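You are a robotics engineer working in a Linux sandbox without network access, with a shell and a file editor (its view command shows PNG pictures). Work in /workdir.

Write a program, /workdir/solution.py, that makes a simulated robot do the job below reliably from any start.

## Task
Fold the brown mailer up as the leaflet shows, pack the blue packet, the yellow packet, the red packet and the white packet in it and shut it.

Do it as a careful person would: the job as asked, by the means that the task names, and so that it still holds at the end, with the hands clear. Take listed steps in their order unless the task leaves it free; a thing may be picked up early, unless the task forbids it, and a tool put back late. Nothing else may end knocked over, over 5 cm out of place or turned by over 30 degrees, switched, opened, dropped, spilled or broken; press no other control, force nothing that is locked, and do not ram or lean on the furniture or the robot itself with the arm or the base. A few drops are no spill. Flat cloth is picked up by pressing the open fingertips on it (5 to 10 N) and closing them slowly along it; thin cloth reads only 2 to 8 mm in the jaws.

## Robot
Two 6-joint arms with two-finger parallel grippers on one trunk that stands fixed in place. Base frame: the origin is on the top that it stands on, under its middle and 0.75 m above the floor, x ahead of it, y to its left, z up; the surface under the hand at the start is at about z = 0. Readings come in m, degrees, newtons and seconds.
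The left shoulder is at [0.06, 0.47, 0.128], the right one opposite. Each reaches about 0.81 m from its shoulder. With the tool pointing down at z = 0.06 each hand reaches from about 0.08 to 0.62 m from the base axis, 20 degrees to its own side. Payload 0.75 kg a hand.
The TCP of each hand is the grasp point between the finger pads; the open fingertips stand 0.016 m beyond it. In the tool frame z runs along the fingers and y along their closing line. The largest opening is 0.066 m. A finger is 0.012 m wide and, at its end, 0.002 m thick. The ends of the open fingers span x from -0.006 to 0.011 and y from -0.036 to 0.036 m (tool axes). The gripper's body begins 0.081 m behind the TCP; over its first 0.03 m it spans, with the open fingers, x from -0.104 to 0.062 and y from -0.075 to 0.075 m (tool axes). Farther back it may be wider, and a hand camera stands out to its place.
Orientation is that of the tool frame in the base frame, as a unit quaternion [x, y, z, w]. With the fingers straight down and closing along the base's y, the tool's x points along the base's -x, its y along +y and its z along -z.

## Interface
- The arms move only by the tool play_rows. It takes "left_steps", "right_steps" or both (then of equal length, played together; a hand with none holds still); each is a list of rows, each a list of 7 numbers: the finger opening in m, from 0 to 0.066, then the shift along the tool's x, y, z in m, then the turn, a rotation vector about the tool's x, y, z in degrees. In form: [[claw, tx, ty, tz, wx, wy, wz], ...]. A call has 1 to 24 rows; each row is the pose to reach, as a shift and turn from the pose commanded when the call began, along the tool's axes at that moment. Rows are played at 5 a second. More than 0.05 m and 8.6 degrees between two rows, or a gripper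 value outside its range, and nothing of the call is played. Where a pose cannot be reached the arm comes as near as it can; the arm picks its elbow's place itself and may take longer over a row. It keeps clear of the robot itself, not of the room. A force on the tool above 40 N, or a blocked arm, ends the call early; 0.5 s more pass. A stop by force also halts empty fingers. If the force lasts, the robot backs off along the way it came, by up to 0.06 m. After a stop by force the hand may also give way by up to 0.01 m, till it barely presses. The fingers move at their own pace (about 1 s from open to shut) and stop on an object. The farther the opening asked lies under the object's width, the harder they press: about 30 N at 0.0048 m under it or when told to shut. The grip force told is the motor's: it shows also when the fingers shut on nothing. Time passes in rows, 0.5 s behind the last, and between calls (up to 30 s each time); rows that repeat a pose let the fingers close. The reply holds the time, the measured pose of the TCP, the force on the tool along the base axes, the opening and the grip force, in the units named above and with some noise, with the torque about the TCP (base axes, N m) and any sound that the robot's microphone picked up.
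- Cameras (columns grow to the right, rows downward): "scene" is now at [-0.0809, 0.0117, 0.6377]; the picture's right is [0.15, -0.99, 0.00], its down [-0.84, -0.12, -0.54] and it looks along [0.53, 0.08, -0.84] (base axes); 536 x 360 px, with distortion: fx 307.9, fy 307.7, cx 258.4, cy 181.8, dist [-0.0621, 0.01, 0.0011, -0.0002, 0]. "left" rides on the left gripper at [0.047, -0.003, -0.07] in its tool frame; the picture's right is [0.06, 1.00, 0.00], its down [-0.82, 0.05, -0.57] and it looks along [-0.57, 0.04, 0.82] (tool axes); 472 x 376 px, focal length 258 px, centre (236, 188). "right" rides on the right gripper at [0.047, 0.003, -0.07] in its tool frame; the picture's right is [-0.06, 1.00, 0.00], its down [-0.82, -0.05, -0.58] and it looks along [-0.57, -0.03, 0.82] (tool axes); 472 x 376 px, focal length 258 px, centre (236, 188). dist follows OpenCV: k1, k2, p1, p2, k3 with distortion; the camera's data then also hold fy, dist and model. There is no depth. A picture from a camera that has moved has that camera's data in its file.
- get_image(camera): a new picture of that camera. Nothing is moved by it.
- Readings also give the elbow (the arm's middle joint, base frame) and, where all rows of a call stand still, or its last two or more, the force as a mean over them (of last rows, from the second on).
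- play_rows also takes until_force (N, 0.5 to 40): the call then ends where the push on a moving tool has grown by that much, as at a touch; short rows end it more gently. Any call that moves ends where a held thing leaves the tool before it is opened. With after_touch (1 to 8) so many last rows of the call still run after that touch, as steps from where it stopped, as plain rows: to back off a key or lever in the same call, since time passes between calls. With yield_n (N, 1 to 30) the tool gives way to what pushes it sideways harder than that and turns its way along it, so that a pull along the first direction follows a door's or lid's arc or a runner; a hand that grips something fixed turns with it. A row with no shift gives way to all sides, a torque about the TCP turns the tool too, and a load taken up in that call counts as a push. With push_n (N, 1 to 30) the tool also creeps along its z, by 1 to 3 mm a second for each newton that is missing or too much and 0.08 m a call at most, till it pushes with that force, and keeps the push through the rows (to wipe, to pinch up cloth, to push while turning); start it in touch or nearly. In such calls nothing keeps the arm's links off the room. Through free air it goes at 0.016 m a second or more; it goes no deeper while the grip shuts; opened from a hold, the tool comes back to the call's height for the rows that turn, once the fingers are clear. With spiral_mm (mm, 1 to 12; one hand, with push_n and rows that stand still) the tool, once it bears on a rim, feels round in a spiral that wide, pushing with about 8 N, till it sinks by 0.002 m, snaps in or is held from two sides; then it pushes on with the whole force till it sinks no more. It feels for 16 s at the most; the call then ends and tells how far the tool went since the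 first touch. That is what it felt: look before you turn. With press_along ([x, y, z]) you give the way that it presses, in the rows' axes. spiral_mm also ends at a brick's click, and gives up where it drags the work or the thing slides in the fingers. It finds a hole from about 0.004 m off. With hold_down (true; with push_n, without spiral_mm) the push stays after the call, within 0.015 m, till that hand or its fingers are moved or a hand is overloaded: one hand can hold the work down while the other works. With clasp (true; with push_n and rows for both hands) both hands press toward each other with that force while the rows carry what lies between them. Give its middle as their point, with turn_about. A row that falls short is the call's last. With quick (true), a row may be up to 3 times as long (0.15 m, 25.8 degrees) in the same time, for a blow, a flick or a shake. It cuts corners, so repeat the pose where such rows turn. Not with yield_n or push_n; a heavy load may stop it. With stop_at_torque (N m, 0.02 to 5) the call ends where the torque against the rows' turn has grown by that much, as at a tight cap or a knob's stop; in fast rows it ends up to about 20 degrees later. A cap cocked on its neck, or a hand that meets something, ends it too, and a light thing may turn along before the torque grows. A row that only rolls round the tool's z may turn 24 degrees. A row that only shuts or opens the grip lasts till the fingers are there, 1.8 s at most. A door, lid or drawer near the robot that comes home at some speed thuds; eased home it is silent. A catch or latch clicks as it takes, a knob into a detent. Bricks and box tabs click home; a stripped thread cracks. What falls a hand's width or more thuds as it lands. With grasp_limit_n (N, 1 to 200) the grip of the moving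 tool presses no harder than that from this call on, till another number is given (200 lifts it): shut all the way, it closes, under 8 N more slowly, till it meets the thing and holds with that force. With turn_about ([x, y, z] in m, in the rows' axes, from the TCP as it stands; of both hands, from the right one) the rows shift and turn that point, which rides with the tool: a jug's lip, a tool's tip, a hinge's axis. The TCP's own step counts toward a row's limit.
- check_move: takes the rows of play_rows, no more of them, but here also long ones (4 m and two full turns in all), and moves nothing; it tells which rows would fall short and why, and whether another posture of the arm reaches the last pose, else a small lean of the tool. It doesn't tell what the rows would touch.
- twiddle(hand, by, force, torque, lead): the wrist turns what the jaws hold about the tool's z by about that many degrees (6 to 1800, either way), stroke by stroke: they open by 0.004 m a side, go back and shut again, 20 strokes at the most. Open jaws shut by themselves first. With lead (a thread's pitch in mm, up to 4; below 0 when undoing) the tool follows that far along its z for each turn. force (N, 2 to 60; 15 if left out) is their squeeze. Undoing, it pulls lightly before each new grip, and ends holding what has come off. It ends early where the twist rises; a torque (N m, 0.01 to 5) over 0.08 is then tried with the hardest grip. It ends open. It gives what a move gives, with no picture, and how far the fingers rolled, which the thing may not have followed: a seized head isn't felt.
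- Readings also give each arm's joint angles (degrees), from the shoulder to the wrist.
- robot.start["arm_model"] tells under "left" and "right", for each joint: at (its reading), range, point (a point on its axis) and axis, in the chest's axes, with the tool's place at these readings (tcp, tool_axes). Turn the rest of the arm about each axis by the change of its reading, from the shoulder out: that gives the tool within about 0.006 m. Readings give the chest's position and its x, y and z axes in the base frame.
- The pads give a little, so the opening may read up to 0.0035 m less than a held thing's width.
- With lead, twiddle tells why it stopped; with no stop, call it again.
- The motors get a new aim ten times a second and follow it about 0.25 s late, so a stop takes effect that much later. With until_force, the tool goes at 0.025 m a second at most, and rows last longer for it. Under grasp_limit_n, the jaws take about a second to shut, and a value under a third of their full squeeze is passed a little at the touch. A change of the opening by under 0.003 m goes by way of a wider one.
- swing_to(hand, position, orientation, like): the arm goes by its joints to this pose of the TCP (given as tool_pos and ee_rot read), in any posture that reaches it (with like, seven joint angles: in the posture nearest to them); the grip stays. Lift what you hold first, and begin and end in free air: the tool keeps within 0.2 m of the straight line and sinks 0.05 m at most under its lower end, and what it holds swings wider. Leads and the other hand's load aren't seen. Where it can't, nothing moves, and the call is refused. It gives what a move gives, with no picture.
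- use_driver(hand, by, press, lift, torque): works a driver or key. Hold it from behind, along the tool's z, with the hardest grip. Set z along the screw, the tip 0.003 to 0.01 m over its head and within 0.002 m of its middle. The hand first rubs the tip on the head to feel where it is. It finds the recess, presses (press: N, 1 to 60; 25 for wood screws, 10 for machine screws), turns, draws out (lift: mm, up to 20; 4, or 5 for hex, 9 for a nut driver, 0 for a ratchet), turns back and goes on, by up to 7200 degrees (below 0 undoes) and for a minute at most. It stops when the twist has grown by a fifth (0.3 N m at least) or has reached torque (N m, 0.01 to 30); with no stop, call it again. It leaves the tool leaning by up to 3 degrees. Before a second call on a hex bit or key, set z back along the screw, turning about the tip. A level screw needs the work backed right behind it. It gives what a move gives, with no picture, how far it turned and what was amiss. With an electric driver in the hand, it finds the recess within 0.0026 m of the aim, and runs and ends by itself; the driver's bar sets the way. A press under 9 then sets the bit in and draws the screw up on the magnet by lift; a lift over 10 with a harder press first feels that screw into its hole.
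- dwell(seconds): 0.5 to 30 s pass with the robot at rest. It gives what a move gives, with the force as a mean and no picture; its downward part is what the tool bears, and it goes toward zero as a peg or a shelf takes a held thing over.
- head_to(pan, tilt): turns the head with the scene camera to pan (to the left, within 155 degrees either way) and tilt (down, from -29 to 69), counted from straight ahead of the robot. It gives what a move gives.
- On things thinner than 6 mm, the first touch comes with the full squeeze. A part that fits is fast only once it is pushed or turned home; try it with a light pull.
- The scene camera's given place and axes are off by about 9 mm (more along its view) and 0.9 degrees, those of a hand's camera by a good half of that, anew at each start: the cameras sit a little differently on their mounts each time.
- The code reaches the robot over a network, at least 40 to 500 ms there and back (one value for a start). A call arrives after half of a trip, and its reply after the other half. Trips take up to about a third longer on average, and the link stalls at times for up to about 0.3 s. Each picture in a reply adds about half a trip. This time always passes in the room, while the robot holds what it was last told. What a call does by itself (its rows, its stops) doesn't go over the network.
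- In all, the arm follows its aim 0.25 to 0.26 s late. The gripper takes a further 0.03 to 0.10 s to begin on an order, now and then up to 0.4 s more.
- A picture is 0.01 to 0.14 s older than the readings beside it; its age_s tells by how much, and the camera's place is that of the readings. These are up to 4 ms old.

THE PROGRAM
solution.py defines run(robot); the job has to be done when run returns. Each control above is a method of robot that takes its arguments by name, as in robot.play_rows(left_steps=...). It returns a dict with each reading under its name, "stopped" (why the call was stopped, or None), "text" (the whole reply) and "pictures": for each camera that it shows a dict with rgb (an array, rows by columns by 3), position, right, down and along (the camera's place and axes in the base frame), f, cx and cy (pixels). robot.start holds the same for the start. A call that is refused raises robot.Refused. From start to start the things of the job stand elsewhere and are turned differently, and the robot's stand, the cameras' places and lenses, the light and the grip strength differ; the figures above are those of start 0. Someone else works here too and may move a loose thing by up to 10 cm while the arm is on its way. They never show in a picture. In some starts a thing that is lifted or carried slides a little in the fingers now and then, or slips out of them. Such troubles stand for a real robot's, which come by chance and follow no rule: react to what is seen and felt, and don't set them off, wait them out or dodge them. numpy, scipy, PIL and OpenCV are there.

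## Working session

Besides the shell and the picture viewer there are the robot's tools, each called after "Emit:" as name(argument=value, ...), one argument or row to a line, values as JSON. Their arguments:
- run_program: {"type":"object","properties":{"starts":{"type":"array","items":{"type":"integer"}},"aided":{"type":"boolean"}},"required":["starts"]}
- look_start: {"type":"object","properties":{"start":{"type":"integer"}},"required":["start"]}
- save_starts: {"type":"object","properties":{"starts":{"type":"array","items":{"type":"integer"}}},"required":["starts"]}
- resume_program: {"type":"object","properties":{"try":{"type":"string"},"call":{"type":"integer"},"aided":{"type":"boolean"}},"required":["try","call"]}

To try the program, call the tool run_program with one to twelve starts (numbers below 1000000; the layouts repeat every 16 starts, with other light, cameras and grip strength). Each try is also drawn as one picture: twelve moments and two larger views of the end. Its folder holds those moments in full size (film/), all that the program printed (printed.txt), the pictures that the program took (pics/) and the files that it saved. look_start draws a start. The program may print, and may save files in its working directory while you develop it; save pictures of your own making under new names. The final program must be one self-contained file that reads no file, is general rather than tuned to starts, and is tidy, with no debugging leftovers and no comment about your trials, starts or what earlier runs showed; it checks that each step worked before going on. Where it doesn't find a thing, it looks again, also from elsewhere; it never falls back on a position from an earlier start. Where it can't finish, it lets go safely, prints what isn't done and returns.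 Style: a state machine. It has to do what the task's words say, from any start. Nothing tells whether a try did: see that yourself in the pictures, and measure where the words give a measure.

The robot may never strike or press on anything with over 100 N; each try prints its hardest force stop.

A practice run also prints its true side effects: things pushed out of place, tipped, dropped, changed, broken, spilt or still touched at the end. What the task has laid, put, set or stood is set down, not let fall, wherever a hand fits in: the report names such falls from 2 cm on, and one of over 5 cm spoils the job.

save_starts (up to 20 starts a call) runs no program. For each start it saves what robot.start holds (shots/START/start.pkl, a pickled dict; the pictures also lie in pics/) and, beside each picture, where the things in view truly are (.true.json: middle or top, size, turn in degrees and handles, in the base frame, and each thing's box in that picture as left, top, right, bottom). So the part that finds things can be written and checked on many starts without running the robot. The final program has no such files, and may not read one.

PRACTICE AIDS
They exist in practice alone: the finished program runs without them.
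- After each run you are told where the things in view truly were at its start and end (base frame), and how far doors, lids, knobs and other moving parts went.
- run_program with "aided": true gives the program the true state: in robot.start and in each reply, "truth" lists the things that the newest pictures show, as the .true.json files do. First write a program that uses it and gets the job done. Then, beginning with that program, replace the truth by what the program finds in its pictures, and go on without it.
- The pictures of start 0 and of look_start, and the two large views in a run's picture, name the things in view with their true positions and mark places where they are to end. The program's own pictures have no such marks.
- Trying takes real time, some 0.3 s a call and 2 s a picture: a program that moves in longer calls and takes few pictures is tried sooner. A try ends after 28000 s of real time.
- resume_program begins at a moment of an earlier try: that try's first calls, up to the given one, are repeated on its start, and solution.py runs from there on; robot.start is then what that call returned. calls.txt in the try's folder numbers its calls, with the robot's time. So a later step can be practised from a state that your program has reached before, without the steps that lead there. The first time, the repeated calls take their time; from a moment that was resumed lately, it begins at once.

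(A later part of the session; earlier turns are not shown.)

```bash
cd /workdir && cat src/a_arm.py src/b_model.py src/c_moves.py
```

```text
import itertools
import re
from collections import Counter, namedtuple
from contextlib import suppress

import cv2
import numpy as np
from scipy.optimize import least_squares
from scipy.spatial.transform import Rotation

# ---------------------------------------------------------------- geometry
# Lengths are in mm and angles in degrees; a frame is a 4 x 4 matrix.

HANDS = ('left', 'right')
X, Y, Z = np.eye(3)


def sin(a):
    return np.sin(np.radians(a))


def cos(a):
    return np.cos(np.radians(a))


def heading(v):
    return float(np.degrees(np.arctan2(v[1], v[0])))


def wrap(a, period=360):
    return (a + period / 2) % period - period / 2


def unit(v):
    return v / (np.linalg.norm(v, axis=-1, keepdims=True) + 1e-12)


def frame(shift=(0, 0, 0), turn=(0, 0, 0)):
    T = np.eye(4)
    T[:3, :3] = cv2.Rodrigues(np.radians(np.array(turn, float)))[0]
    T[:3, 3] = shift
    return T


def rot(axis, angle):
    return frame(turn=axis * angle)


def flat(x, y, yaw):
    return frame((x, y, 0), Z * yaw)


def inv(T):
    return np.linalg.inv(T)


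def at(T, points):
    return np.asarray(points, float) @ T[:3, :3].T + T[:3, 3]


def turn_of(T):
    return Rotation.from_matrix(T[:3, :3]).as_rotvec(degrees=True)


def blend(A, B, t):
    T = A @ frame(turn=turn_of(inv(A) @ B) * t)
    T[:3, 3] = A[:3, 3] + (B[:3, 3] - A[:3, 3]) * t
    return T


# ---------------------------------------------------------------- arms

UPPER_ARM, FOREARM, WRIST_TO_TIP, TCP_TO_TIP, ELBOW_CRANK = 305.9, 300.0, 215.7, 16.0, 11.22
SHOULDER = {'left': np.array([60, 470, 128.]), 'right': np.array([60, -470, 128.])}
MIRROR = {'left': np.array([-1, 1, 1, -1, 1, -1]), 'right': np.ones(6)}
STIFFNESS = np.array([1150, 5000, 4500, 1300, 1800, 400.])  # N mm per degree
OPEN, SHUT = 66.0, 1.0

# A pose is that of the point midway between the fingertips; push is the force to exert there.
Step = namedtuple('Step', 'pose gap push', defaults=(None, (0, 0, 0)))


def links(hand, q):
    """Frames after each joint; the last one is that of the fingertips."""
    waist = frame(SHOULDER[hand], Z * q[0])
    upper = waist @ rot(Y, q[1] + ELBOW_CRANK)
    fore = upper @ frame(Z * UPPER_ARM, Y * (q[2] - ELBOW_CRANK - 90))
    roll = fore @ frame(X * FOREARM, X * q[3])
    pitch = roll @ rot(Y, q[4])
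    return waist, upper, fore, roll, pitch, pitch @ frame(X * WRIST_TO_TIP, X * q[5]) @ rot(Y, 90)


def forward(hand, q):
    return links(hand, q)[-1]


def inverse(hand, T):
    """Joint angles for a pose, elbow up and wrist bent down; None beyond reach."""
    w = at(T, -Z * WRIST_TO_TIP) - SHOULDER[hand]
    a, b, d = UPPER_ARM, FOREARM, np.linalg.norm(w)
    if d > a + b - 0.5:
        return None
    lean = np.arctan2(np.hypot(w[0], w[1]), w[2]) - np.arccos((a * a + d * d - b * b) / (2 * a * d))
    shoulder = np.degrees(lean) - ELBOW_CRANK
    elbow = 180 + ELBOW_CRANK - np.degrees(np.arccos((a * a + b * b - d * d) / (2 * a * b)))
    W = (rot(Z, heading(w)) @ rot(Y, shoulder + elbow - 90)).T @ T @ rot(Y, -90)
    wrist = np.arctan2(W[1, 0], -W[2, 0]), np.arccos(np.clip(W[0, 0], -1, 1)), np.arctan2(W[0, 1], W[0, 2])
    return np.array([heading(w), shoulder, elbow, *np.degrees(wrist)])


def joint_axes(hand, q):
    """Each joint's axis, and the fingertips' velocity per radian of it."""
    frames = links(hand, q)
    axes = np.array([F[:3, k] for F, k in zip(frames, (2, 1, 1, 0, 1, 2))])
    return axes, np.cross(axes, frames[-1][:3, 3] - [F[:3, 3] for F in frames])


def droop(hand, q, way):
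    """How far each joint rests from its aim, by gravity and by friction against the way it moves."""
    axes, _ = joint_axes(hand, q)
    tool = axes @ np.cross(axes[5], -Z)
    upper, fore = sin(q[1] + ELBOW_CRANK), cos(q[1] + q[2] - 90)
    rising = np.array([-.14, -.78 + .28 * upper + .87 * fore, -.49 + .58 * fore + .05 * tool[2],
                       -.18 + .51 * tool[3], -.23 + .17 * tool[4], -.24])
    falling = np.array([.14, .27 + 1.45 * upper + .8 * fore + .29 * tool[1], .03 + .98 * fore + .09 * tool[2],
                        .18 + .51 * tool[3], .23 + .17 * tool[4], .24])
    return (rising + falling) / 2 + way * (rising - falling) / 2


def rows_between(A, B, stride, twist):
    change = inv(A) @ B
    return int(max(np.linalg.norm(change[:3, 3]) / stride, np.linalg.norm(turn_of(change)) / twist)) + 1


class Trouble(Exception):
    """A step did not work out."""


class Arm:
    """One arm: its calibration, where it is, and the pose that the robot was last told."""

    def __init__(self, hand, reply):
        self.hand = hand
        self.load = None  # while it holds a packet: where that lay, and the hold on it
        self.offsets, self.shift, self.mount_error = np.zeros(6), np.zeros(3), np.zeros(6)
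        self.read(reply)
        self.gap = min(self.width + 0.1, OPEN)
        self.mount = inv(self.reported) @ camera_frame(reply['pictures'][hand])
        self.resync()

    def read(self, reply):
        h = self.hand
        self.reported = frame(1000 * np.array(reply[h + '_tool_pos']),
                              Rotation.from_quat(reply[h + '_ee_rot']).as_rotvec(degrees=True)) @ frame(Z * TCP_TO_TIP)
        self.q = np.delete(reply[h + '_joint angles'], 2) * MIRROR[h]
        rest = self.reported[:3, 3] - forward(h, self.q)[:3, 3]
        self.q += np.degrees(np.linalg.pinv(joint_axes(h, self.q)[1].T) @ rest)
        self.force = np.array(reply.get(h + '_mean force', reply[h + '_force']))
        self.width = 1000 * reply[h + '_grip_width']

    def resync(self):
        self.told, self.way = self.reported, np.zeros(6)
        self.goal, self.goal_q, self.push = self.pose, self.q.copy(), np.zeros(3)

    def true_pose(self, q):
        return frame(self.shift) @ forward(self.hand, q + self.offsets)

    def joints_for(self, pose):
        q = inverse(self.hand, frame(-self.shift) @ pose)
        return None if q is None else q - self.offsets

    def reaches(self, pose):
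        q = self.joints_for(pose)
        return q is not None and np.all(q > [-170, -100, 32, -170, 12, -168]) and np.all(q < [170, 67, 174, 170, 122, 168])

    @property
    def pose(self):
        return self.true_pose(self.q)

    @property
    def tip(self):
        return self.pose[:3, 3]

    @property
    def camera(self):
        return self.pose @ self.mount @ frame(self.mount_error[:3], self.mount_error[3:])

    def calibrate(self, values):
        self.offsets, self.shift, self.mount_error = values[:6], values[6:9], values[9:]
        self.goal = self.true_pose(self.goal_q)

    def way_to(self, pose):
        """Poses on a straight line to the given one, but round the arm's own foot, that turn the way the wrist can."""
        q = self.joints_for(pose)
        if q is None:
            raise Trouble(f'the {self.hand} hand cannot reach {np.round(pose[:3, 3])}')
        leans, rolls = [], []
        for T, joints in ((self.goal, self.goal_q), (pose, q)):
            leans.append(unit(np.cross(T[:3, 2], Z)) * np.degrees(np.arccos(np.clip(-T[2, 2], -1, 1))))
            near = joints[0] - joints[3] - joints[5]
            rolls.append(near + wrap(heading(-(frame(turn=-leans[-1]) @ T)[:3, 0]) - near))
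        points, leans, rolls = (np.linspace(*ends, 5) for ends in ((self.goal[:3, 3], pose[:3, 3]), leans, rolls))
        outward = (points - SHOULDER[self.hand]) * (1, 1, 0)
        radii = np.linalg.norm(outward, axis=1, keepdims=True)
        points += unit(outward) * np.maximum(min(*radii[0], *radii[-1], 200) - radii, 0)
        return [frame(point, tilt) @ lean(roll, 0) for point, tilt, roll in zip(points, leans, rolls)][1:]

    def subdivide(self, steps, stride, twist):
        """The path through the steps, cut into rows."""
        rows, last = [], Step(self.goal, self.gap, self.push)
        for step in steps:
            step = step if isinstance(step, Step) else Step(step)
            pace = OPEN if step.pose is None or np.array_equal(step.pose, last.pose) else 14
            step = Step(last.pose if step.pose is None else step.pose,
                        last.gap if step.gap is None else step.gap, np.array(step.push, float))
            n = max(rows_between(last.pose, step.pose, stride, twist),
                    abs(step.gap - last.gap) / pace, np.linalg.norm(step.push - last.push) / 8)
            for t in np.linspace(0, 1, int(np.ceil(n)) + 1)[1:]:
                rows.append(Step(blend(last.pose, step.pose, t), last.gap + (step.gap - last.gap) * t,
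                                 last.push + (step.push - last.push) * t))
            last = step
        return rows

    def aim(self, step):
        """The pose to tell the robot so that the fingertips truly get to the step."""
        q = self.joints_for(step.pose)
        if q is None:
            raise Trouble(f'the {self.hand} hand cannot reach {np.round(step.pose[:3, 3])}')
        self.way = np.clip(self.way + (q - self.goal_q) / 0.1, -1, 1)
        self.goal, self.gap, self.push, self.goal_q = *step, q
        strain = joint_axes(self.hand, q)[1] @ step.push / STIFFNESS
        return forward(self.hand, q - droop(self.hand, q, self.way) + strain)

    def row(self, aim, gap):
        tcp = frame(-Z * TCP_TO_TIP)
        change = inv(self.told @ tcp) @ aim @ tcp
        return [float(v) for v in (np.clip(gap, 0, OPEN) / 1000, *change[:3, 3] / 1000, *turn_of(change))]


def camera_frame(picture):
    T = frame(1000 * np.array(picture['position']))
    T[:3, :3] = Rotation.from_matrix(np.column_stack([picture[k] for k in ('right', 'down', 'along')])).as_matrix()
    return T


class Rig:
    """The robot, driven in true fingertip poses."""

    def __init__(self, robot):
        self.robot = robot
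        self.left, self.right = (Arm(h, robot.start) for h in HANDS)
        self.arms = {'left': self.left, 'right': self.right}
        self.head_error = np.zeros(6)
        self.gains = dict.fromkeys(('scene', *HANDS), np.ones(3))
        self.heard = ''

    def take(self, reply):
        for arm in self.arms.values():
            arm.read(reply)
        self.heard += reply['text']

    def swing(self, arm, pose=None):
        """Goes to the pose by the joints, which also ends any doubt about what the robot was told."""
        if pose is not None:
            arm.told = arm.aim(Step(pose, arm.gap, np.zeros(3)))
        self.take(self.robot.swing_to(hand=arm.hand, position=(at(arm.told, -Z * TCP_TO_TIP) / 1000).tolist(),
                                      orientation=Rotation.from_matrix(arm.told[:3, :3]).as_quat().tolist(),
                                      like=np.insert(arm.goal_q * MIRROR[arm.hand], 2, 0).tolist()))

    def move(self, arm, *steps, **options):
        return self.play({arm: steps}, **options)

    def play(self, paths, speed=130, twist=6.0, carrying=False, **options):
        """Moves the arms along their paths together."""
        steps = [arm.subdivide(path, speed / 5, twist) for arm, path in paths.items()]
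        rows, last = [], [arm.told for arm in paths]
        for k in range(max(map(len, steps))):
            now = [path[min(k, len(path) - 1)] for path in steps]
            aims = [arm.aim(step) for arm, step in zip(paths, now)]
            parts = max(rows_between(a, b, 46, 8.4) for a, b in zip(last, aims))
            rows += [[(blend(a, b, (i + 1) / parts), step.gap) for a, b, step in zip(last, aims, now)] for i in range(parts)]
            last = aims
        while rows:
            call = dict(zip(paths, zip(*rows[:24])))
            reply = self.robot.play_rows(**{arm.hand + '_steps': [arm.row(*r) for r in call[arm]] for arm in paths}, **options)
            self.take(reply)
            trouble = reply['stopped'] or 'out of reach' in reply['text'] and 'a pose was out of reach'
            slip = re.search(r'row (\d+).*left the tool', trouble or '')
            if trouble and (carrying or not slip):
                for arm in paths:
                    arm.resync()
                for arm in self.arms.values():
                    self.swing(arm, arm.pose if arm in paths else None)
                raise Trouble(trouble)
            done = min(int(slip[1]) if slip else 24, len(rows))
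            for arm, (aim, _) in zip(paths, rows[done - 1]):
                arm.told = aim
            for arm in self.arms.values() if slip else ():
                self.swing(arm)
            rows = rows[done:]

    def look(self, camera):
        picture = self.robot.get_image(camera=camera)['pictures'][camera]
        picture = dict(picture, name=camera, gain=self.gains[camera])
        if camera == 'scene':
            return View(picture, camera_frame(picture) @ frame(self.head_error[:3], self.head_error[3:]))
        arm = self.arms[camera]
        return View(picture, arm.camera, arm)


def lean(azimuth, tilt, roll=0):
    """Fingers pointing down, then tilted toward the azimuth; with no roll they close along a level line."""
    return rot(Z, azimuth) @ rot(Y, 180 - tilt) @ rot(Z, roll)


def grip(point, turn, across=0):
    """The pose that has the point at the fingertips, so far along their closing line."""
    return frame(point) @ turn @ frame((-3, -across, 0))


# ---------------------------------------------------------------- the mailer
# Its frame: origin under the middle of the floor, x to the right wall, y to the lid.
# side is 1 for its right and -1 for its left; end is 1 for its back and -1 for its front.

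CARD = 3.0
Panel = namedtuple('Panel', 'parent pivot axis outline')


def mailer_panels():
    def both(half):
        return half + [(-x, y) for x, y in half[::-1]]

    panels = {
        'floor': Panel(None, None, None, both([(108, -66.5), (108, 66.5)])),
        'front': Panel('floor', -66.5 * Y, -X, both([(4, -119), (9, -123), (11, -129.3), (104, -129.3), (104, -66.5)])),
        'back': Panel('floor', 66.5 * Y, X, both([(104, 66.5), (104, 129.4)])),
        'lid': Panel('back', 129.4 * Y, X, both([(96.8, 129.4), (96.8, 259)])),
        'flap': Panel('lid', 259 * Y, X, both([(93, 259), (93, 298), (87.7, 310.7), (75, 316)]))}
    ear = [(104.7, 69.5), (167.5, 73), (167.5, 114), (143, 126), (104.7, 128)]
    for side in (1, -1):
        for name, parent, outline in (
                ('front ear', 'front', [(x, -y) for x, y in ear]), ('back ear', 'back', ear),
                ('outer', 'floor', [(108, -67.5), (171, -67.5), (171, 67.5), (108, 67.5)]),
                ('top', ('outer', side), [(171, -64.2), (177.7, -64), (177.7, 64), (171, 64.2)]),
                ('inner', ('top', side), [(177.7, -64), (239, -61.3), (239, 61.3), (177.7, 64)]),
                ('wing', 'lid', [(96.8, 134), (114, 140), (132, 156), (152, 188), (152, 235), (96.8, 252.5)])):
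            panels[name, side] = Panel(parent, side * outline[0][0] * X, -side * Y, [(side * x, y) for x, y in outline])
    return panels


PANELS = mailer_panels()


def panel_frames(box, angles):
    """For each panel, the frame that takes its points in the flat blank to where they are."""
    frames = {'floor': box}
    for name, panel in list(PANELS.items())[1:]:
        pivot = panel.pivot + Z * CARD / 2
        frames[name] = frames[panel.parent] @ frame(pivot, panel.axis * angles.get(name, 0)) @ frame(-pivot)
    return frames


# ---------------------------------------------------------------- plain moves

WAIT = Step(None)
REST = {'left': grip((290, 430, 200), lean(-20, 0)), 'right': grip((260, -250, 200), lean(45, 0))}
SURVEY_POSES = {
    'left': [((240, 330, 170), -60, 0, 0), ((290, 280, 130), -130, 14, -30), ((330, 230, 150), 180, 12, -25),
             ((250, 150, 110), -60, 22, -45), ((230, 230, 140), 40, 14, 0), ((200, 300, 100), -10, 18, 0)],
    'right': [((230, -20, 170), 75, 22, 0), ((260, 50, 120), 105, 20, -35), ((190, 20, 90), 70, 5, -35),
              ((250, -10, 110), 45, 18, 45), ((220, 110, 110), 75, 35, 15), ((220, -150, 130), 95, 12, 0)]}


def require(condition, complaint):
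    if not condition:
        raise Trouble(complaint)


def raised(pose, height):
    return frame(Z * height) @ pose


def above(pose, level):
    return raised(pose, max(level - pose[2, 3], 0))


def backed(pose, distance):
    return pose @ frame(-Z * distance)


def hand_at(rig, side):
    return rig.right if side > 0 else rig.left


def tool(side, point, azimuth, tilt, housing, across=0):
    """A pose at the mailer's right side or its mirror image: the fingers lean to the azimuth, and the gripper's
    large housing stands out toward the heading given for it."""
    mirror = 0 if side > 0 else 180
    return grip(np.multiply(point, (side, 1, 1)), lean(mirror + side * azimuth, tilt, side * (azimuth - housing)), side * across)


def travel(rig, arm, pose, gap=None, level=0):
    """Goes up to the level and then straight to the pose."""
    if arm.goal[2, 3] < level - 1:
        rig.move(arm, above(arm.goal, level), speed=200)
    rig.move(arm, *[Step(p, gap) for p in arm.way_to(pose)], speed=220, twist=8)


def hover(rig, arm, pose, gap, level):
    """Goes up to the level, across, and down to just above the pose."""
    travel(rig, arm, above(pose, level), gap, level)
    rig.move(arm, raised(pose, 10), speed=200)


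def trim(rig, arm):
    """Makes up for what the arm has come to rest off its goal."""
    goal = arm.goal[:3, 3]
    for _ in range(2):
        if np.linalg.norm(goal - arm.tip) > 3:
            rig.move(arm, frame(np.clip(0.6 * (goal - arm.tip), -4, 4)) @ arm.goal)


def feel_down(rig, arm, pose):
    """Lowers the fingertips until they bear on something; returns how far above the pose that is."""
    rig.move(arm, raised(pose, 1), speed=40)
    for depth in range(1, 13, 2):
        before = arm.tip[2]
        if arm.force[2] < 14:
            rig.move(arm, raised(pose, -depth))
        if before - arm.tip[2] < 1:
            return arm.tip[2] - pose[2, 3]
    raise Trouble('the fingertips found nothing to bear on')


def press(rig, arm, pose, level=60, force=24):
    """Sets the shut fingertips down at the pose and leaves them pressing there."""
    hover(rig, arm, pose, SHUT, level)
    feel_down(rig, arm, pose)
    for _ in range(5):
        if arm.force[2] > force - 3:
            return
        rig.move(arm, Step(None, None, arm.push - Z * min(force - arm.force[2], 12) * 0.8))


def withdraw(rig, arm, distance, gap=None):
    """Backs out along the fingers."""
    rig.move(arm, Step(None, gap), WAIT, backed(arm.goal, distance))


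def retire(rig, box, side):
    """Takes a hand that is free of the mailer to its place of rest: round the lid, or over it where that is tight."""
    arm = hand_at(rig, side)
    short = 190 - side * at(inv(box), arm.tip)[0]
    if short > 0 and side < 0 and box[1, 3] > 160:
        travel(rig, arm, above(REST[arm.hand], 280), level=280)
    elif short > 0:
        rig.move(arm, frame(side * short * box[:3, 0]) @ arm.goal, speed=200)
    travel(rig, arm, REST[arm.hand], level=90)


def survey_arms(rig, survey):
    """Calibrates the arms by pictures of the flat blank from several sides."""
    for hand, arm in rig.arms.items():
        views = []
        for point, *turn in SURVEY_POSES[hand]:
            travel(rig, arm, grip(point, lean(*turn)), OPEN)
            views.append(rig.look(hand))
            if survey.add(views[-1], 60 if survey.count(arm) < 2 else 0) and survey.count(arm) < 4:
                survey.solve()
        survey.fingers[hand] = views[0], match_fingers(views, arm.mount, arm.width)
        travel(rig, arm, REST[hand])
        require(survey.count(arm) >= 3, f'the {hand} hand did not see enough of the blank')
    require(survey.solve() < 1, 'the pictures of the blank do not agree')
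```

```bash
cd /workdir && cat src/bc_track.py src/y_dev.py mk.sh why.sh live.sh seg.sh out.sh ed.py
```

```text
# ---------------------------------------------------------------- the mailer while it is folded

CREASES = list(PANELS)[1:]
CLOSED_EDGES = {'floor': (0, 1, 2, 3), 'back': (1, 3), 'lid': (0, 1, 2, 3), 'outer': (1, 3), 'top': (0, 1, 2, 3)}


def kind(name):
    return name if isinstance(name, str) else name[0]


def panel_edges():
    """Points round all panels: the panel's number, place, direction, outward normal, and whether the card is cut there."""
    rows = []
    for number, (name, panel) in enumerate(PANELS.items()):
        corners = np.array([(x, y, CARD / 2) for x, y in panel.outline])
        sense = np.sign(cv2.contourArea(np.float32(panel.outline), oriented=True))
        for k, ends in enumerate(zip(corners, np.roll(corners, -1, 0))):
            cut = k not in CLOSED_EDGES.get(kind(name), (4,) if name == 'front' else (len(corners) - 1,))
            rows += [(number, p, t, sense * np.cross(t, Z), cut and abs(p[0]) != 104) for p, t in zip(*along_edges(ends))]
    return [np.array(column) for column in zip(*rows)]


def panel_bounds():
    """Each panel as the space between lines in 16 directions."""
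    directions = np.array([(cos(a), sin(a)) for a in np.arange(0, 360, 22.5)])
    return directions, np.array([(panel.outline @ directions.T).max(0) for panel in PANELS.values()])


RIM_PANEL, RIM_POINTS, RIM_TANGENTS, RIM_OUTWARD, RIM_CUT = panel_edges()
BOUND_DIRECTIONS, BOUNDS = panel_bounds()


def state_frames(state):
    return np.array(list(panel_frames(flat(*state[:3]), dict(zip(CREASES, state[3:]))).values()))


def placed(frames, points):
    return np.einsum('nij,nj->ni', frames[:, :3, :3], points) + frames[:, :3, 3]


def crossings(frames, eye, points):
    """Where the sight lines to the points meet each panel: 1 is at the point, infinity nowhere."""
    back = inv(frames)
    start = (back[:, :3, :3] @ eye + back[:, :3, 3])[:, None]
    rays = (points - eye) @ back[:, :3, :3].transpose(0, 2, 1)
    t = (CARD / 2 - start[..., 2]) / (rays[..., 2] + 1e-9)
    hits = start[..., :2] + t[..., None] * rays[..., :2]
    return np.where(np.all(hits @ BOUND_DIRECTIONS.T <= BOUNDS[:, None], -1), t, np.inf)


class Sight:
    """Compares a scene picture with states of the mailer: x, y, yaw and the angles of its creases.

    The evidence is its outline against the background and, where card lies before card, the flutes in cut edges."""

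    def __init__(self, view, hidden):
        self.view = view
        self.shown = np.array([name not in hidden for name in PANELS])[RIM_PANEL]
        self.tone = cv2.GaussianBlur(view.card - np.maximum(view.mat, view.pale), (0, 0), 1)
        self.warmth = cv2.GaussianBlur(view.rgb[..., 0] - view.rgb[..., 2], (0, 0), 0.7)
        light = np.log(view.rgb[..., :2].sum(2) + 30)
        detail = np.abs(cv2.GaussianBlur(light, (0, 0), 0.6) - cv2.GaussianBlur(light, (0, 0), 1.4))
        within = cv2.erode(cv2.morphologyEx(view.card, cv2.MORPH_CLOSE, np.ones((5, 5))), np.ones((5, 5)))
        detail = cv2.GaussianBlur(detail, (0, 0), 1.0)
        self.detail = detail / np.median(detail[within > 0]) * within
        self.flutes = np.clip((self.detail - 4) / 3, -1, 1) * within

    def edges(self, state):
        """Model points, their pixels and normals, and which of them are outline and which inner cut edges."""
        view, frames = self.view, state_frames(state)
        own, eye = frames[RIM_PANEL], view.camera[:3, 3]
        points = placed(own, RIM_POINTS)
        aside = unit(np.cross(placed(own, RIM_POINTS + RIM_TANGENTS) - points, points - eye))
        outward = placed(own, RIM_POINTS + RIM_OUTWARD) - points
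        aside *= np.where(np.sum(aside * outward, 1) < 0, -1, 1)[:, None]
        local = RIM_POINTS + np.outer(np.sign(np.sum(aside * own[:, :3, 2], 1)), Z * CARD / 2)
        others = np.arange(len(frames))[:, None] != RIM_PANEL
        outline = self.shown.copy()
        for gap in (6, 3, 0.3):
            covered = np.isfinite(crossings(frames, eye, (placed(own, local) + gap * aside)[outline]))
            outline[outline] = ~(covered & others[:, outline]).any(0)
        inner = self.shown & RIM_CUT & ~outline & (np.sum(outward * unit(eye - points), 1) > 0.3)
        inner[inner] = (crossings(frames, eye, points[inner]) > 0.995).all(0)
        local[inner] = RIM_POINTS[inner]
        points = placed(own, local)
        pixels = view.project(points)
        return local, pixels, unit(view.project(points + aside) - pixels), outline, inner

    def score(self, state, shifts=np.zeros((1, 2))):
        _, pixels, normals, outline, inner = self.edges(state)
        within, without = (sample(self.tone, (pixels + side * 2.2 * normals)[outline] + shifts[:, None]) for side in (-1, 1))
        fits = np.maximum(within, 0) * np.maximum(-without, 0) + np.minimum(within, 0) - np.maximum(without, 0)
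        return fits.sum(1) + (sample(self.flutes, pixels + shifts[:, None]) * inner).sum(1)

    def search_place(self, state, reach, leans):
        """Tries other places and turns, each with the back wall leaning by so much more or less."""
        shifts = np.array(list(itertools.product(np.arange(-reach, reach + 1, 2.0 if reach < 20 else 3.0), repeat=2)))
        turned = [state + np.r_[0, 0, turn, [change * (name == 'back') for name in CREASES]]
                  for turn in np.arange(-reach, reach + 1, 4) / 2 for change in leans]
        scores = np.array([self.score(s, shifts) for s in turned])
        k, j = np.unravel_index(scores.argmax(), scores.shape)
        middle = np.r_[state[:2], 50]
        scale = self.view.project(middle + np.array([X, Y])) - self.view.project(middle)
        return np.r_[state[:2] + shifts[j] @ np.linalg.inv(scale), turned[k][2:]]

    def search_angle(self, state, name, angles):
        """Takes another angle for the crease only if that fits clearly better."""
        k = 3 + CREASES.index(name)
        tried = [np.r_[state[:k], a, state[k + 1:]] for a in np.r_[state[k], angles]]
        return max(tried, key=lambda s: self.score(s)[0] - min(abs(s[k] - state[k]) / 5, 4))

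    def refine(self, state, spread):
        prior = state
        for reach in (6, 3, 2):
            local, pixels, normals, outline, inner = self.edges(state)
            n = normals[:, None]
            line = pixels[:, None] + np.arange(-reach, reach + .1, .25)[:, None] * n
            drop = sample(self.warmth, line - n) - sample(self.warmth, line + n)
            drop *= (sample(self.tone, line - 2.5 * n) > .3) * (sample(self.tone, line + 3 * n) < -.5) * outline[:, None]
            detail = sample(self.detail, line)
            strength = drop / 3 + detail * (inner & (detail.min(1) > 0))[:, None]
            found = strength.max(1) > 4
            targets = line[np.arange(len(line)), strength.argmax(1)][found]
            weights = np.where(outline, 1, 0.4)[found]

            def errors(s):
                e = np.sum((self.view.project(placed(state_frames(s)[RIM_PANEL[found]], local[found])) - targets) * normals[found], 1)
                return np.r_[weights * e / np.sqrt(1 + (e / reach * 3) ** 2), (s - prior) / spread]

            state = least_squares(errors, state, method='lm', max_nfev=4 * len(state), ftol=1e-3).x
        return state


LOCKED = {'front ear': 89.6, 'back ear': 89.6, 'outer': 89.6, 'top': 85, 'inner': 95}


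class Mailer:
    """Where the mailer is and how far it is folded, kept up to date from scene pictures."""

    def __init__(self, rig, place):
        self.rig, self.box = rig, place
        self.angles, self.fixed = dict.fromkeys(CREASES, 0.0), set()

    @property
    def hinge(self):
        return lid_frame(self.angles['back'], self.angles['lid'])

    def lock(self, side):
        angles = {'front': 86, **{(part, side): angle for part, angle in LOCKED.items()}}
        self.angles.update(angles)
        self.fixed.update(angles)

    @property
    def state(self):
        return np.r_[self.box[:2, 3], heading(self.box[:3, 0]), list(self.angles.values())]

    def sight(self, view):
        return Sight(view, [name for name in self.fixed if kind(name) in ('front ear', 'back ear', 'inner')])

    def inspect(self, view, expected):
        """Measures some creases in a hand camera's picture, where the scene camera cannot tell them."""
        self.angles.update(expected)
        sight, state = self.sight(view), self.state
        for _ in range(2):
            state = sight.search_place(state, 8, (0,))
            for name in expected:
                state = sight.search_angle(state, name, np.arange(-10, 112, 3))
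        state = sight.refine(state, np.r_[3, 3, 1, [0.1 if name in self.fixed else 4 for name in CREASES]])
        self.angles.update({name: state[3 + CREASES.index(name)] for name in expected})

    def look(self, expected=()):
        """Measures the mailer anew. Creases with an expected angle have been worked on and may be anywhere."""
        self.angles.update(expected)
        sight, before = self.sight(self.rig.look('scene')), self.state
        leans = (0,) if self.fixed or self.angles['back'] < 8 else (-12, -8, -4, 0, 4, 8)
        found = []
        for state, handicap in ((before, 0), (sight.search_place(before, 60, (0,)), 12)):
            for _ in range(2):
                state = sight.search_place(state, 8, leans)
                for name in expected:
                    state = sight.search_angle(state, name, np.arange(-20, 112, 3 if name == 'back' else 6))
            spread = [0.1 if name in self.fixed else 4 if abs(a) > 8 or name in expected else 0.4 for name, a in zip(CREASES, state[3:])]
            state = sight.refine(state, np.r_[30, 30, 10, spread])
            found.append((sight.score(state)[0] - handicap, state))
        score, state = max(found, key=lambda entry: entry[0])
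        self.quality = score
        if score < 70:
            raise Trouble('the mailer cannot be made out')
        self.box, self.angles = flat(*state[:3]), dict(zip(CREASES, state[3:]))
        return self.box

    def recheck(self, *names):
        return self.look({name: self.angles[name] for name in names})


import pickle, sys, os, traceback
np.set_printoptions(suppress=True, precision=1, linewidth=200)
class Logged:
    def __init__(s, robot):
        s._r = robot; s.start = s.last = robot.start; s.Refused = robot.Refused; s.log = [('start', {}, robot.start)]; s.said = s.extra = 0
        s.queue = []
    def __getattr__(s, n):
        def f(**kw):
            r = s.replayed(n) if s.queue else getattr(s._r, n)(**kw); s.log.append((n, kw, r)); s.last = r
            if r.get('stopped'): print('STOP', len(s.log) - 1, r['stopped'])
            for w in ('out of reach', 'click', 'thud'):
                if w in r['text'] and n != 'check_move' and s.said < 8: s.said += w == 'out of reach'; print('TEXT', len(s.log) - 1, [l[:200] for l in r['text'].split('\n') if w in l])
            return r
        return f
    def replayed(s, n): m, kw, r = s.queue.pop(0); assert m == n, (m, n); s.queue or (print('LIVE'), s._r.get_image(camera='scene')); return r
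    def save(s): pickle.dump(s.log, open('log.pkl', 'wb'))
SHOWN = {}
TRUE = {}
def true_angles(r):
    o = {}; T = r.get('truth', []); M = [t for t in T if t['name'] == 'brown mailer']
    for t in T:
        if M and t['name'].endswith(' ear'):
            ax = np.array(t['axis']); end = 1 if 'back' in t['name'] else -1; ax *= -end * (1 if 'right' in t['name'] else -1)
            o['bw' if end > 0 else 'fw'] = round(heading((end * ax @ rot(Z, M[0]['yaw'])[:3, 1], ax[2])))
    for t in T:
        if 'now' in t and 'mailer' in t['name']: o[''.join(w[0] for w in t['name'].split()[2:])] = t['now']
    return o
def angles(r):
    o = ['M%d,%d,%d/%d/%d' % (*[round(1000 * c) for c in t['centre']], t['yaw'], t['tilt']) for t in r.get('truth', []) if t['name'] == 'brown mailer']
    if o == SHOWN.get('M'): o = []
    elif o: SHOWN['M'] = list(o)
    for k, v in sorted(true_angles(r).items()):
        if abs(v - SHOWN.get(k, 0)) > 0.9: SHOWN[k] = v; o.append('%s=%.0f' % (k, v))
    return ' '.join(o)
def show(rig, tag, *arms):
    print(len(rig.robot.log) - 1, tag, *['%s e%.0f,%.0f,%.0f F%.0f,%.0f,%.0f w%.1f' % (a.hand[0], *a.tip - a.goal[:3, 3], *a.force, a.width) for a in arms], angles(rig.robot.last))
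import inspect, time
STATES = 'find_things spread_blank clear_work_area raise_back_wall raise_front_wall fold_ears roll_right_wall roll_left_wall pack fold_left_wing fold_tuck_flap fold_right_wing shut_lid'.split()
class Halt(Exception): pass
def short(n): return {'front': 'fw', 'back': 'bw', 'lid': 'l', 'flap': 'tf'}[n] if isinstance(n, str) else ' rl'[n[1]] + {'front ear': 'fe', 'back ear': 'be', 'outer': 'ow', 'top': 'wt', 'inner': 'iw', 'wing': 'lw'}[n[0]]
def xyz(T): return np.r_[T[:2, 3], heading(T[:3, 0])]
def true_thing(robot, name):
    for n, kw, r in robot.log[::-1]:
        for t in r.get('truth', []):
            if t['name'] == name: return flat(1000 * t['centre'][0], 1000 * t['centre'][1], t['yaw'])
class P(pickle.Pickler):
    def persistent_id(s, o): return 'r' if isinstance(o, Logged) else o.__name__ if isinstance(o, type) and globals().get(o.__name__) is o and o.__name__ not in ('Counter',) else None
class U(pickle.Unpickler):
    def persistent_load(s, i): return s.robot if i == 'r' else globals()[i]
def instrument(L, until):
    play, look = Rig.play, Mailer.look
    def play2(rig, paths, *a, **k):
        try: play(rig, paths, *a, **k)
        finally:
            f = sys._getframe(1); names = []
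            while f and len(names) < 4: names.append(f.f_code.co_name); f = f.f_back
            names = [n for n in names if n != 'move']; show(rig, ' .' + '<'.join(names[:2] if names[0] in ('travel', 'withdraw', '__init__', 'carry', 'hover') else names[:1]), *paths)
    def look2(m, *a, **k):
        try: return look(m, *a, **k)
        finally:
            T, A = true_thing(L, "brown mailer"), {k: v for n, kw, r in L.log for k, v in true_angles(r).items()}
            print(len(L.log) - 1, 'LOOK', sys._getframe(1).f_code.co_name, 'q%d' % getattr(m, 'quality', 0), '%d,%d,%d' % tuple(xyz(m.box)), '' if T is None else 'err %.1f,%.1f,%.1f' % tuple(wrap(xyz(m.box) - xyz(T))),
                  *['%s=%.0f' % (short(n), v) + ('(%.0f)' % A[short(n)] if short(n) in A else '') for n, v in m.angles.items() if (abs(v - A.get(short(n), v)) > (2 if n in ('back', 'lid') else 7) if A else abs(v) > 5 and n not in m.fixed)])
    insp = Mailer.inspect
    def insp2(m, view, expected):
        insp(m, view, expected); A = {k: v for n, kw, r in L.log for k, v in true_angles(r).items()}
        print(len(L.log) - 1, 'INSPECT', *['%s=%.0f(%.0f)' % (short(n), m.angles[n], A.get(short(n), -1)) for n in expected])
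    Rig.play, Mailer.look, Mailer.inspect = play2, look2, insp2
    for name in STATES:
        def wrapped(job, name=name, f=getattr(Job, name), count=Counter()):
            call = len(L.log) - 1 + L.extra; count[name] += 1; tag = name + (str(count[name]) if count[name] > 1 else '')
            P(open(tag + '.st', 'wb')).dump((job, call)); SHOWN.clear(); print(len(L.log) - 1, 'STATE', tag, 'call', call, angles(L.last))
            if name == until: raise Halt
            return f(job)
        wrapped.__name__ = name; setattr(Job, name, wrapped)
def run(robot):
    L = Logged(robot); sys.stdout = open('out.txt', 'w', buffering=1); instrument(L, UNTIL)
    try:
        if RESUME:
            u = U(open('/workdir/runs/' + RESUME + '.st', 'rb')); u.robot = L; job, call = u.load()
            old = pickle.load(open('/workdir/runs/' + RESUME.split('/')[0] + '/log.pkl', 'rb')); L.log = old[:call + 1]; L.last = L.log[-1][2]; L.queue = old[call + 1:UPTO + 1]
            if not hasattr(job.rig, 'gains'): job.packed = {}; job.rig.gains = {(v.arm.hand if v.arm else 'scene'): CARD_COLOUR / np.median(sample(v.picture['rgb'], m.pixels - 6 * m.normals), 0) for v, _, m in job.survey.sightings}
            job.find_things = getattr(job, RESUME.split('/')[1].rstrip('0123456789'))
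        else: job = Job(L)
        main(job) if 'main' in globals() else job.run()
    except Halt: pass
    except Exception as e: print('EXC', repr(e), [(f.name, f.lineno) for f in traceback.extract_tb(e.__traceback__)][1:])
    finally:
        SHOWN.clear(); B = true_thing(L, 'brown mailer')
        print('END', angles(L.last), *['%s %d,%d,%d' % (c[0], *xyz(inv(B) @ true_thing(L, c + ' packet'))) for c in COLOURS if B is not None and true_thing(L, c + ' packet') is not None]); L.save()
RESUME = UNTIL = None; UPTO = 0
#!/bin/bash
export LC_ALL=C
# mk.sh "python lines" : solution.py = sources + dev logger + settings (RESUME='run/state'; UNTIL='state'; TRIES=n; def main(job))
cat src/[a-y]*.py > solution.py; echo "$1" >> solution.py; python3 -m py_compile solution.py
#!/bin/bash
# why.sh [lines] : states, troubles and the lines before the last-state's first trouble of the newest run
N=$(ls runs | tail -1 | cut -c1-3); for d in $(ls -d runs/${N}_* | sort -t t -k3 -n); do f=$d/out.txt; echo "== $d: $(grep STATE $f | tail -1 | cut -d' ' -f3-5)"; grep -E '^[a-z]|^EXC|^The' $f | cut -c1-${2:-130}; s=$(grep -E '^[a-z].*:' $f | tail -1 | cut -d: -f1); n=$(grep -nE "^$s:|^EXC" $f | head -1 | cut -d: -f1); [ "${1:-8}" != 0 ] && head -n $((${n:-9999}-1)) $f | tail -n ${1:-8} | cut -c1-130; done; date
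#!/bin/bash
awk '/^LIVE/,0' runs/$(ls runs | tail -1)/out.txt | grep -vE "${1:-travel|retire|hover}" | head -${2:-60} | cut -c1-150; grep EXC runs/$(ls runs | tail -1)/out.txt
#!/bin/bash
# seg.sh RUN FROM TO : lines of out.txt with call numbers in the range
awk -v a=$2 -v b=$3 '{ if ($1 ~ /^[0-9]+$/) n=$1; if (n>=a && n<=b) print }' runs/$1/out.txt | cut -c1-${4:-150}
#!/bin/bash
N=$(ls runs | tail -1 | cut -c1-3); for d in $(ls -d runs/${N}_* | sort -t t -k3 -n); do echo "== $d"; if [ -n "$1" ]; then grep -E "$1" $d/out.txt; else cat $d/out.txt; fi | tail -n ${2:-400} | cut -c1-${3:-220}; done; date
# from ed import *; sub(file, old, new)
def sub(f,a,b,n=1):
    import glob; p=glob.glob('/workdir/src/'+f+'*.py')[0]; s=open(p).read(); assert a in s,(f,a[:60]); assert n!=1 or s.count(a)==1,('many',a[:60]); open(p,'w').write(s.replace(a,b))
def cut(f,a,b,new):
    import glob; p=glob.glob('/workdir/src/'+f+'*.py')[0]; s=open(p).read(); i=s.index(a); j=s.index(b,i) if b else len(s); open(p,'w').write(s[:i]+new+s[j:])
```

```bash
cd /workdir && ./seg.sh 081_start10 350 388 | cut -c1-260
```

```text
350  .travel<curl_side r e-1,0,-0 F0,-0,4 w0.0 
351  .curl_side r e1,2,4 F-4,-8,4 w35.1 M245,88,2/-89/0 bw=87 fw=90 lbe=86 lfe=73 rbe=90 rfe=90 riw=12 row=90 rwt=62
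352  .roll_right_wall l e-1,1,1 F-1,-0,5 w22.6 bw=83 fw=84 lbe=84 lfe=70
353  .pinch_side r e-1,2,2 F1,2,6 w31.3 bw=85 lbe=83 lfe=69 riw=68 row=89 rwt=90
354  .pinch_side r e2,-1,-1 F3,6,-8 w8.4 M246,90,3/-89/1 fw=86 lbe=85 lfe=71 riw=111 rwt=69
355  .pinch_side r e1,-2,-2 F-2,-5,2 w29.3 M246,90,2/-89/0 lbe=84 lfe=70 riw=104 rwt=75
356  .withdraw<pinch_side r e2,-1,0 F1,3,-6 w50.5 
357  .roll_right_wall l e-1,1,-1 F1,0,-8 w23.8 
358  .retire l e0,0,2 F6,-2,-4 w23.8 
359  .travel<retire l e0,-1,-1 F-6,2,-4 w23.8 
360  .travel<hover r e1,-1,-1 F7,16,0 w5.8 
361  .hover<seat_side r e0,-2,0 F0,-0,3 w5.8 
362  .seat_side r e0,-1,2 F-2,-6,24 w6.1 bw=84 fw=84 riw=101 rwt=78
363  .seat_side r e-0,-0,2 F1,3,-6 w5.8 M246,89,2/-89/0 riw=100 rwt=79
364  .travel<hover r e1,1,-0 F-4,-9,1 w5.8 
365  .hover<seat_side r e1,0,-1 F-0,-2,3 w5.8 
TEXT 366 ['heard: click, click']
366  .seat_side r e1,1,2 F3,8,33 w6.4 row=90
367  .seat_side r e3,-1,1 F1,3,-7 w5.8 
368  .retire r e2,1,0 F7,12,-0 w5.8 
369  .travel<retire r e2,-2,-1 F6,7,0 w5.8 
369 STATE roll_left_wall call 369 M246,89,2/-89/0 rwt=80
370 LOOK recheck q225 249,87,-88 err 3.2,-1.5,0.7 lfe=88(70)
371  .travel<__init__ r e-1,1,0 F-2,-12,-1 w36.5 bw=84 fw=84 lfe=70 riw=100 row=90
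372  .__init__<hold_side r e2,-2,-3 F0,2,6 w8.4 M246,88,2/-89/0 lbe=84 riw=100
373 LOOK bring q191 249,87,-88 err 3.2,-0.2,0.7 lfe=88(70)
374  .carry<bring r e-1,1,-2 F0,1,4 w8.4 M229,85,2/-90/0
375 LOOK bring q202 232,85,-89 err 3.3,0.0,0.1 lfe=88(70)
376  .travel<hover l e1,0,-0 F1,2,5 w66.1 M228,85,2/-90/0
377  .hover<get_under_side l e-5,0,0 F1,2,5 w66.1 
378  .get_under_side r e0,0,-2 F2,15,-3 w8.4 l e-4,0,-1 F1,1,6 w66.1 M229,83,9/-90/4
379  .get_under_side l e-3,0,-1 F-5,4,3 w66.1 M229,83,10/-90/4
380  .bear r e1,-1,-3 F-0,-9,3 w8.4 M231,83,2/-91/0 liw=3 low=6 lwt=3
381 LOOK roll_left_wall q182 234,83,-90 err 3.1,0.2,0.6 lfe=87(70)
382  .raise_side l e-3,-1,-1 F-4,6,-2 w66.1 M230,83,2/-90/0 liw=-1 low=4 lwt=32
383  .raise_side l e2,-1,-1 F1,-1,-6 w66.1 
384  .travel<raise_side l e-3,0,-1 F-5,1,-5 w66.1 
385 LOOK roll_left_wall q185 233,83,-90 err 3.7,0.2,-0.1 lfe=87(70) lwt=0(32)
roll left wall: the left wall was not lifted
386  .withdraw<let_go r e1,1,1 F0,2,-7 w28.4 
387  .retire r e2,-2,1 F2,11,-0 w28.4 
388  .travel<retire r e0,1,0 F1,2,-7 w28.4 
Not done: "roll left wall" and the steps after it. Packed: nothing.
END M230,83,2/-90/0 lwt=32 b -392,210,-90 y -391,117,125 r -396,309,162 w -317,256,81
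```

```bash
cd /workdir && ls runs/081_start10 runs/081_start10/film runs/081_start10/pics | tail -60; grep -h "raise_side\|\.bear" runs/080_start*/out.txt runs/075_start*/out.txt | grep -v "travel" | grep "ow=" | cut -c1-140; cat dev.py
```

```text
runs/081_start10:
calls.txt
film
film.png
log.pkl
out.txt
pics
printed.txt
roll_left_wall.st
roll_right_wall.st
solution.py

runs/081_start10/film:
00_0s.png
01_39s.png
02_78s.png
03_123s.png
04_186s.png
05_263s.png
06_407s.png
07_566s.png
08_750s.png
09_909s.png
10_968s.png
11_1004s.png

runs/081_start10/pics:
403_scene.json
403_scene.png
423_scene.json
423_scene.png
426_scene.json
426_scene.png
428_scene.json
428_scene.png
434_scene.json
434_scene.png
438_scene.json
438_scene.png
323  .bear l e4,3,1 F-8,6,3 w1.7 M243,88,4/-90/1 bw=61 fw=69 riw=2 row=6 rwt=3
334  .raise_side r e-0,-2,-1 F-5,-11,-2 w66.1 rfe=89 riw=6 row=89 rwt=7
335  .raise_side r e-1,-1,-2 F1,0,-7 w66.1 rfe=87 riw=1 row=41 rwt=1
279  .bear l e5,2,0 F-11,7,-2 w1.8 M255,82,6/-89/3 fw=75 riw=2 row=6 rwt=3
291  .raise_side r e-0,-1,-0 F-5,-12,-2 w66.0 rfe=89 riw=6 row=89 rwt=7
292  .raise_side r e-0,0,-0 F1,0,-6 w66.0 rfe=88 riw=1 row=41 rwt=1
333  .bear r e1,-2,-4 F-1,-11,3 w8.4 M242,82,2/-91/0 liw=2 low=6 lwt=3
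335  .raise_side l e0,1,1 F-5,7,-1 w65.8 M243,82,2/-91/0 liw=6 low=88 lwt=7
336  .raise_side l e0,-2,0 F2,-0,-7 w65.6 liw=1 low=41 lwt=1
284  .bear l e5,2,3 F4,1,7 w1.9 M241,84,5/-90/3 bw=62 fw=74 riw=3 row=6 rwt=3
296  .raise_side r e1,-1,-2 F-5,-12,-2 w65.9 rfe=89 riw=6 row=89 rwt=7
297  .raise_side r e-1,1,1 F0,0,-6 w65.9 riw=1 row=42 rwt=1
338  .bear r e1,-0,-1 F-2,-12,6 w8.4 M230,82,2/-90/0 liw=3 low=7 lwt=3
340  .raise_side l e-0,1,1 F-5,7,-1 w65.9 M230,83,2/-90/0 liw=6 low=88 lwt=7
247  .bear l e3,2,1 F-5,4,3 w1.7 M250,89,3/-90/1 bw=65 fw=68 riw=2 row=6 rwt=3
259  .raise_side r e1,-0,-1 F-7,-12,-3 w65.8 rbe=90 rfe=90 riw=7 row=90 rwt=7
260  .raise_side r e2,1,-0 F0,1,-8 w65.5 rbe=86 riw=1 row=42 rwt=1
335  .bear l e2,0,-0 F-4,4,2 w1.7 M244,83,2/-89/0 fw=78 row=28
264  .bear l e4,2,2 F-9,7,1 w1.8 M252,82,5/-90/2 fw=73 riw=3 row=7 rwt=3
276  .raise_side r e2,-0,-0 F-5,-13,-2 w66.0 rfe=89 riw=6 row=89 rwt=7
277  .raise_side r e-0,1,1 F0,0,-6 w66.0 rfe=88 riw=1 row=41 rwt=1
322  .bear r e1,-0,-2 F-2,-12,6 w8.5 M240,81,2/-90/0 liw=3 low=7 lwt=3
324  .raise_side l e-0,2,-0 F-4,8,-1 w66.0 M241,81,2/-90/0 liw=6 low=88 lwt=7
318  .bear l e4,2,1 F-5,4,3 w1.9 M248,82,3/-91/1 bw=62 fw=72 riw=2 row=6 rwt=3
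330  .raise_side r e0,-2,-2 F-5,-11,-3 w65.9 M249,84,2/-90/0 rfe=89 riw=7 row=89 rwt=7
331  .raise_side r e1,2,1 F1,1,-6 w65.9 riw=1 row=41 rwt=1
295  .bear l e4,2,0 F-8,7,1 w1.9 M238,88,3/-89/1 bw=62 fw=71 riw=2 row=6 rwt=3
306  .raise_side r e0,-1,-0 F-4,-11,-1 w65.9 rfe=89 riw=7 row=88 rwt=8
307  .raise_side r e-1,-1,-2 F1,0,-7 w65.9 rfe=86 riw=1 row=40 rwt=1
348  .bear r e1,-3,-2 F-4,-15,8 w8.5 M227,83,2/-90/0 liw=2 low=6 lwt=3
350  .raise_side l e1,2,-3 F-4,8,-1 w65.9 liw=6 low=89 lwt=7
351  .raise_side l e-0,-1,-0 F0,-1,-7 w65.9 liw=1 low=41 lwt=1
264  .bear l e4,2,-1 F-7,8,2 w2.0 M245,81,3/-91/1 bw=64 fw=69 riw=2 row=6 rwt=3
275  .raise_side r e1,-1,-2 F-5,-11,-2 w65.9 rbe=90 rfe=90 riw=6 row=90 rwt=7
276  .raise_side r e0,0,2 F2,1,-6 w65.9 rbe=86 rfe=87 riw=1 row=42 rwt=1
350  .bear l e4,1,-0 F-10,7,-1 w1.9 M234,78,3/-90/1 bw=64 fw=72 riw=2 row=6 rwt=3 tf=-0
363  .raise_side r e-0,-1,-2 F-3,-12,-3 w65.6 rfe=89 riw=6 row=89 rwt=7
364  .raise_side r e1,1,-0 F2,0,-7 w65.6 riw=1 row=42 rwt=1
403  .bear r e2,-2,-1 F-3,-14,7 w8.3 M227,75,2/-90/0 liw=3 low=7 lwt=3
405  .raise_side l e-1,-0,1 F-4,8,-2 w65.9 M227,76,2/-90/0 liw=6 low=89 lwt=7
312  .bear l e4,3,1 F-10,7,-0 w2.0 M256,87,5/-90/3 fw=74 riw=3 row=6 rwt=3
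323  .raise_side r e1,-2,-1 F-5,-11,-2 w65.8 rfe=89 riw=6 row=89 rwt=7
324  .raise_side r e-1,0,1 F1,0,-6 w65.5 rfe=88 riw=1 row=41 rwt=1
333  .bear l e4,3,1 F-10,8,1 w2.0 M247,82,3/-90/1 fw=72 riw=2 row=6 rwt=2
344  .raise_side r e-1,-1,-1 F-5,-12,-2 w66.1 M248,83,2/-90/0 lfe=82 rfe=90 riw=6 row=90 rwt=7
345  .raise_side r e-1,1,0 F2,2,-7 w66.1 rfe=89 riw=1 row=42 rwt=1
import glob,pickle
exec(''.join(open(f).read() for f in sorted(glob.glob('/workdir/src/[a-x]*.py'))))
np.set_printoptions(suppress=True,precision=1,linewidth=200)
def load(r): return pickle.load(open(sorted(glob.glob(f'/workdir/runs/{r}*'))[0]+'/log.pkl','rb'))
def shot(i): return pickle.load(open(f'/workdir/shots/{i}/start.pkl','rb'))
class Fake:
    def __init__(s,start): s.start=start
class U(pickle.Unpickler):
    def persistent_load(s,i): return None if i=='r' else globals()[i]
def state(p): return U(open(f'/workdir/runs/{p}.st','rb')).load()[0]
def xyz(T): return np.r_[T[:2,3],heading(T[:3,0])]
def views(run,job,first=0):
    o={}; rig=job.rig; G={(v.arm.hand if v.arm else 'scene'):CARD_COLOUR/np.median(sample(v.picture['rgb'],m.pixels-6*m.normals),0) for v,_,m in job.survey.sightings}
    for k,(n,kw,r) in enumerate(load(run)):
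        if 'left_tool_pos' in r: rig.take(r)
        if n=='get_image' and k>=first:
            c=kw['camera']; p=dict(r['pictures'][c],name=c,gain=G[c]); o[k]=View(p,camera_frame(p)@frame(rig.head_error[:3],rig.head_error[3:])) if c=='scene' else View(p,rig.arms[c].camera); o[k].truth=r.get('truth',[]); o[k].name=c
    return o
def truth_upto(run,k):
    g={}; s=open('/workdir/src/y_dev.py').read(); exec(s[s.index('def true_angles'):s.index('def angles')]+s[s.index('def short'):s.index('def xyz')],globals())
    return {a:b for n,kw,r in load(run)[:k+1] for a,b in true_angles(r).items()}
def draw(v,box,angles,names=None,scale=1):
    im=cv2.resize(np.uint8(v.rgb),None,fx=scale,fy=scale); F=panel_frames(box,angles)
    for n,p in PANELS.items():
        if names is None or n in names: cv2.polylines(im,[np.int32((v.project(at(F[n],[(x,y,1.5) for x,y in p.outline]))+.5)*scale)],True,(255,0,0),1)
    return im
def shot_view(i,c='scene'):
    p=dict(shot(i)['pictures'][c],name=c,gain=np.ones(3)); v=View(p,camera_frame(p)); m=match_outline(v,find_blank(v))
    p['gain']=CARD_COLOUR/np.median(sample(p['rgb'],m.pixels-6*m.normals),0); return View(p,camera_frame(p))
```

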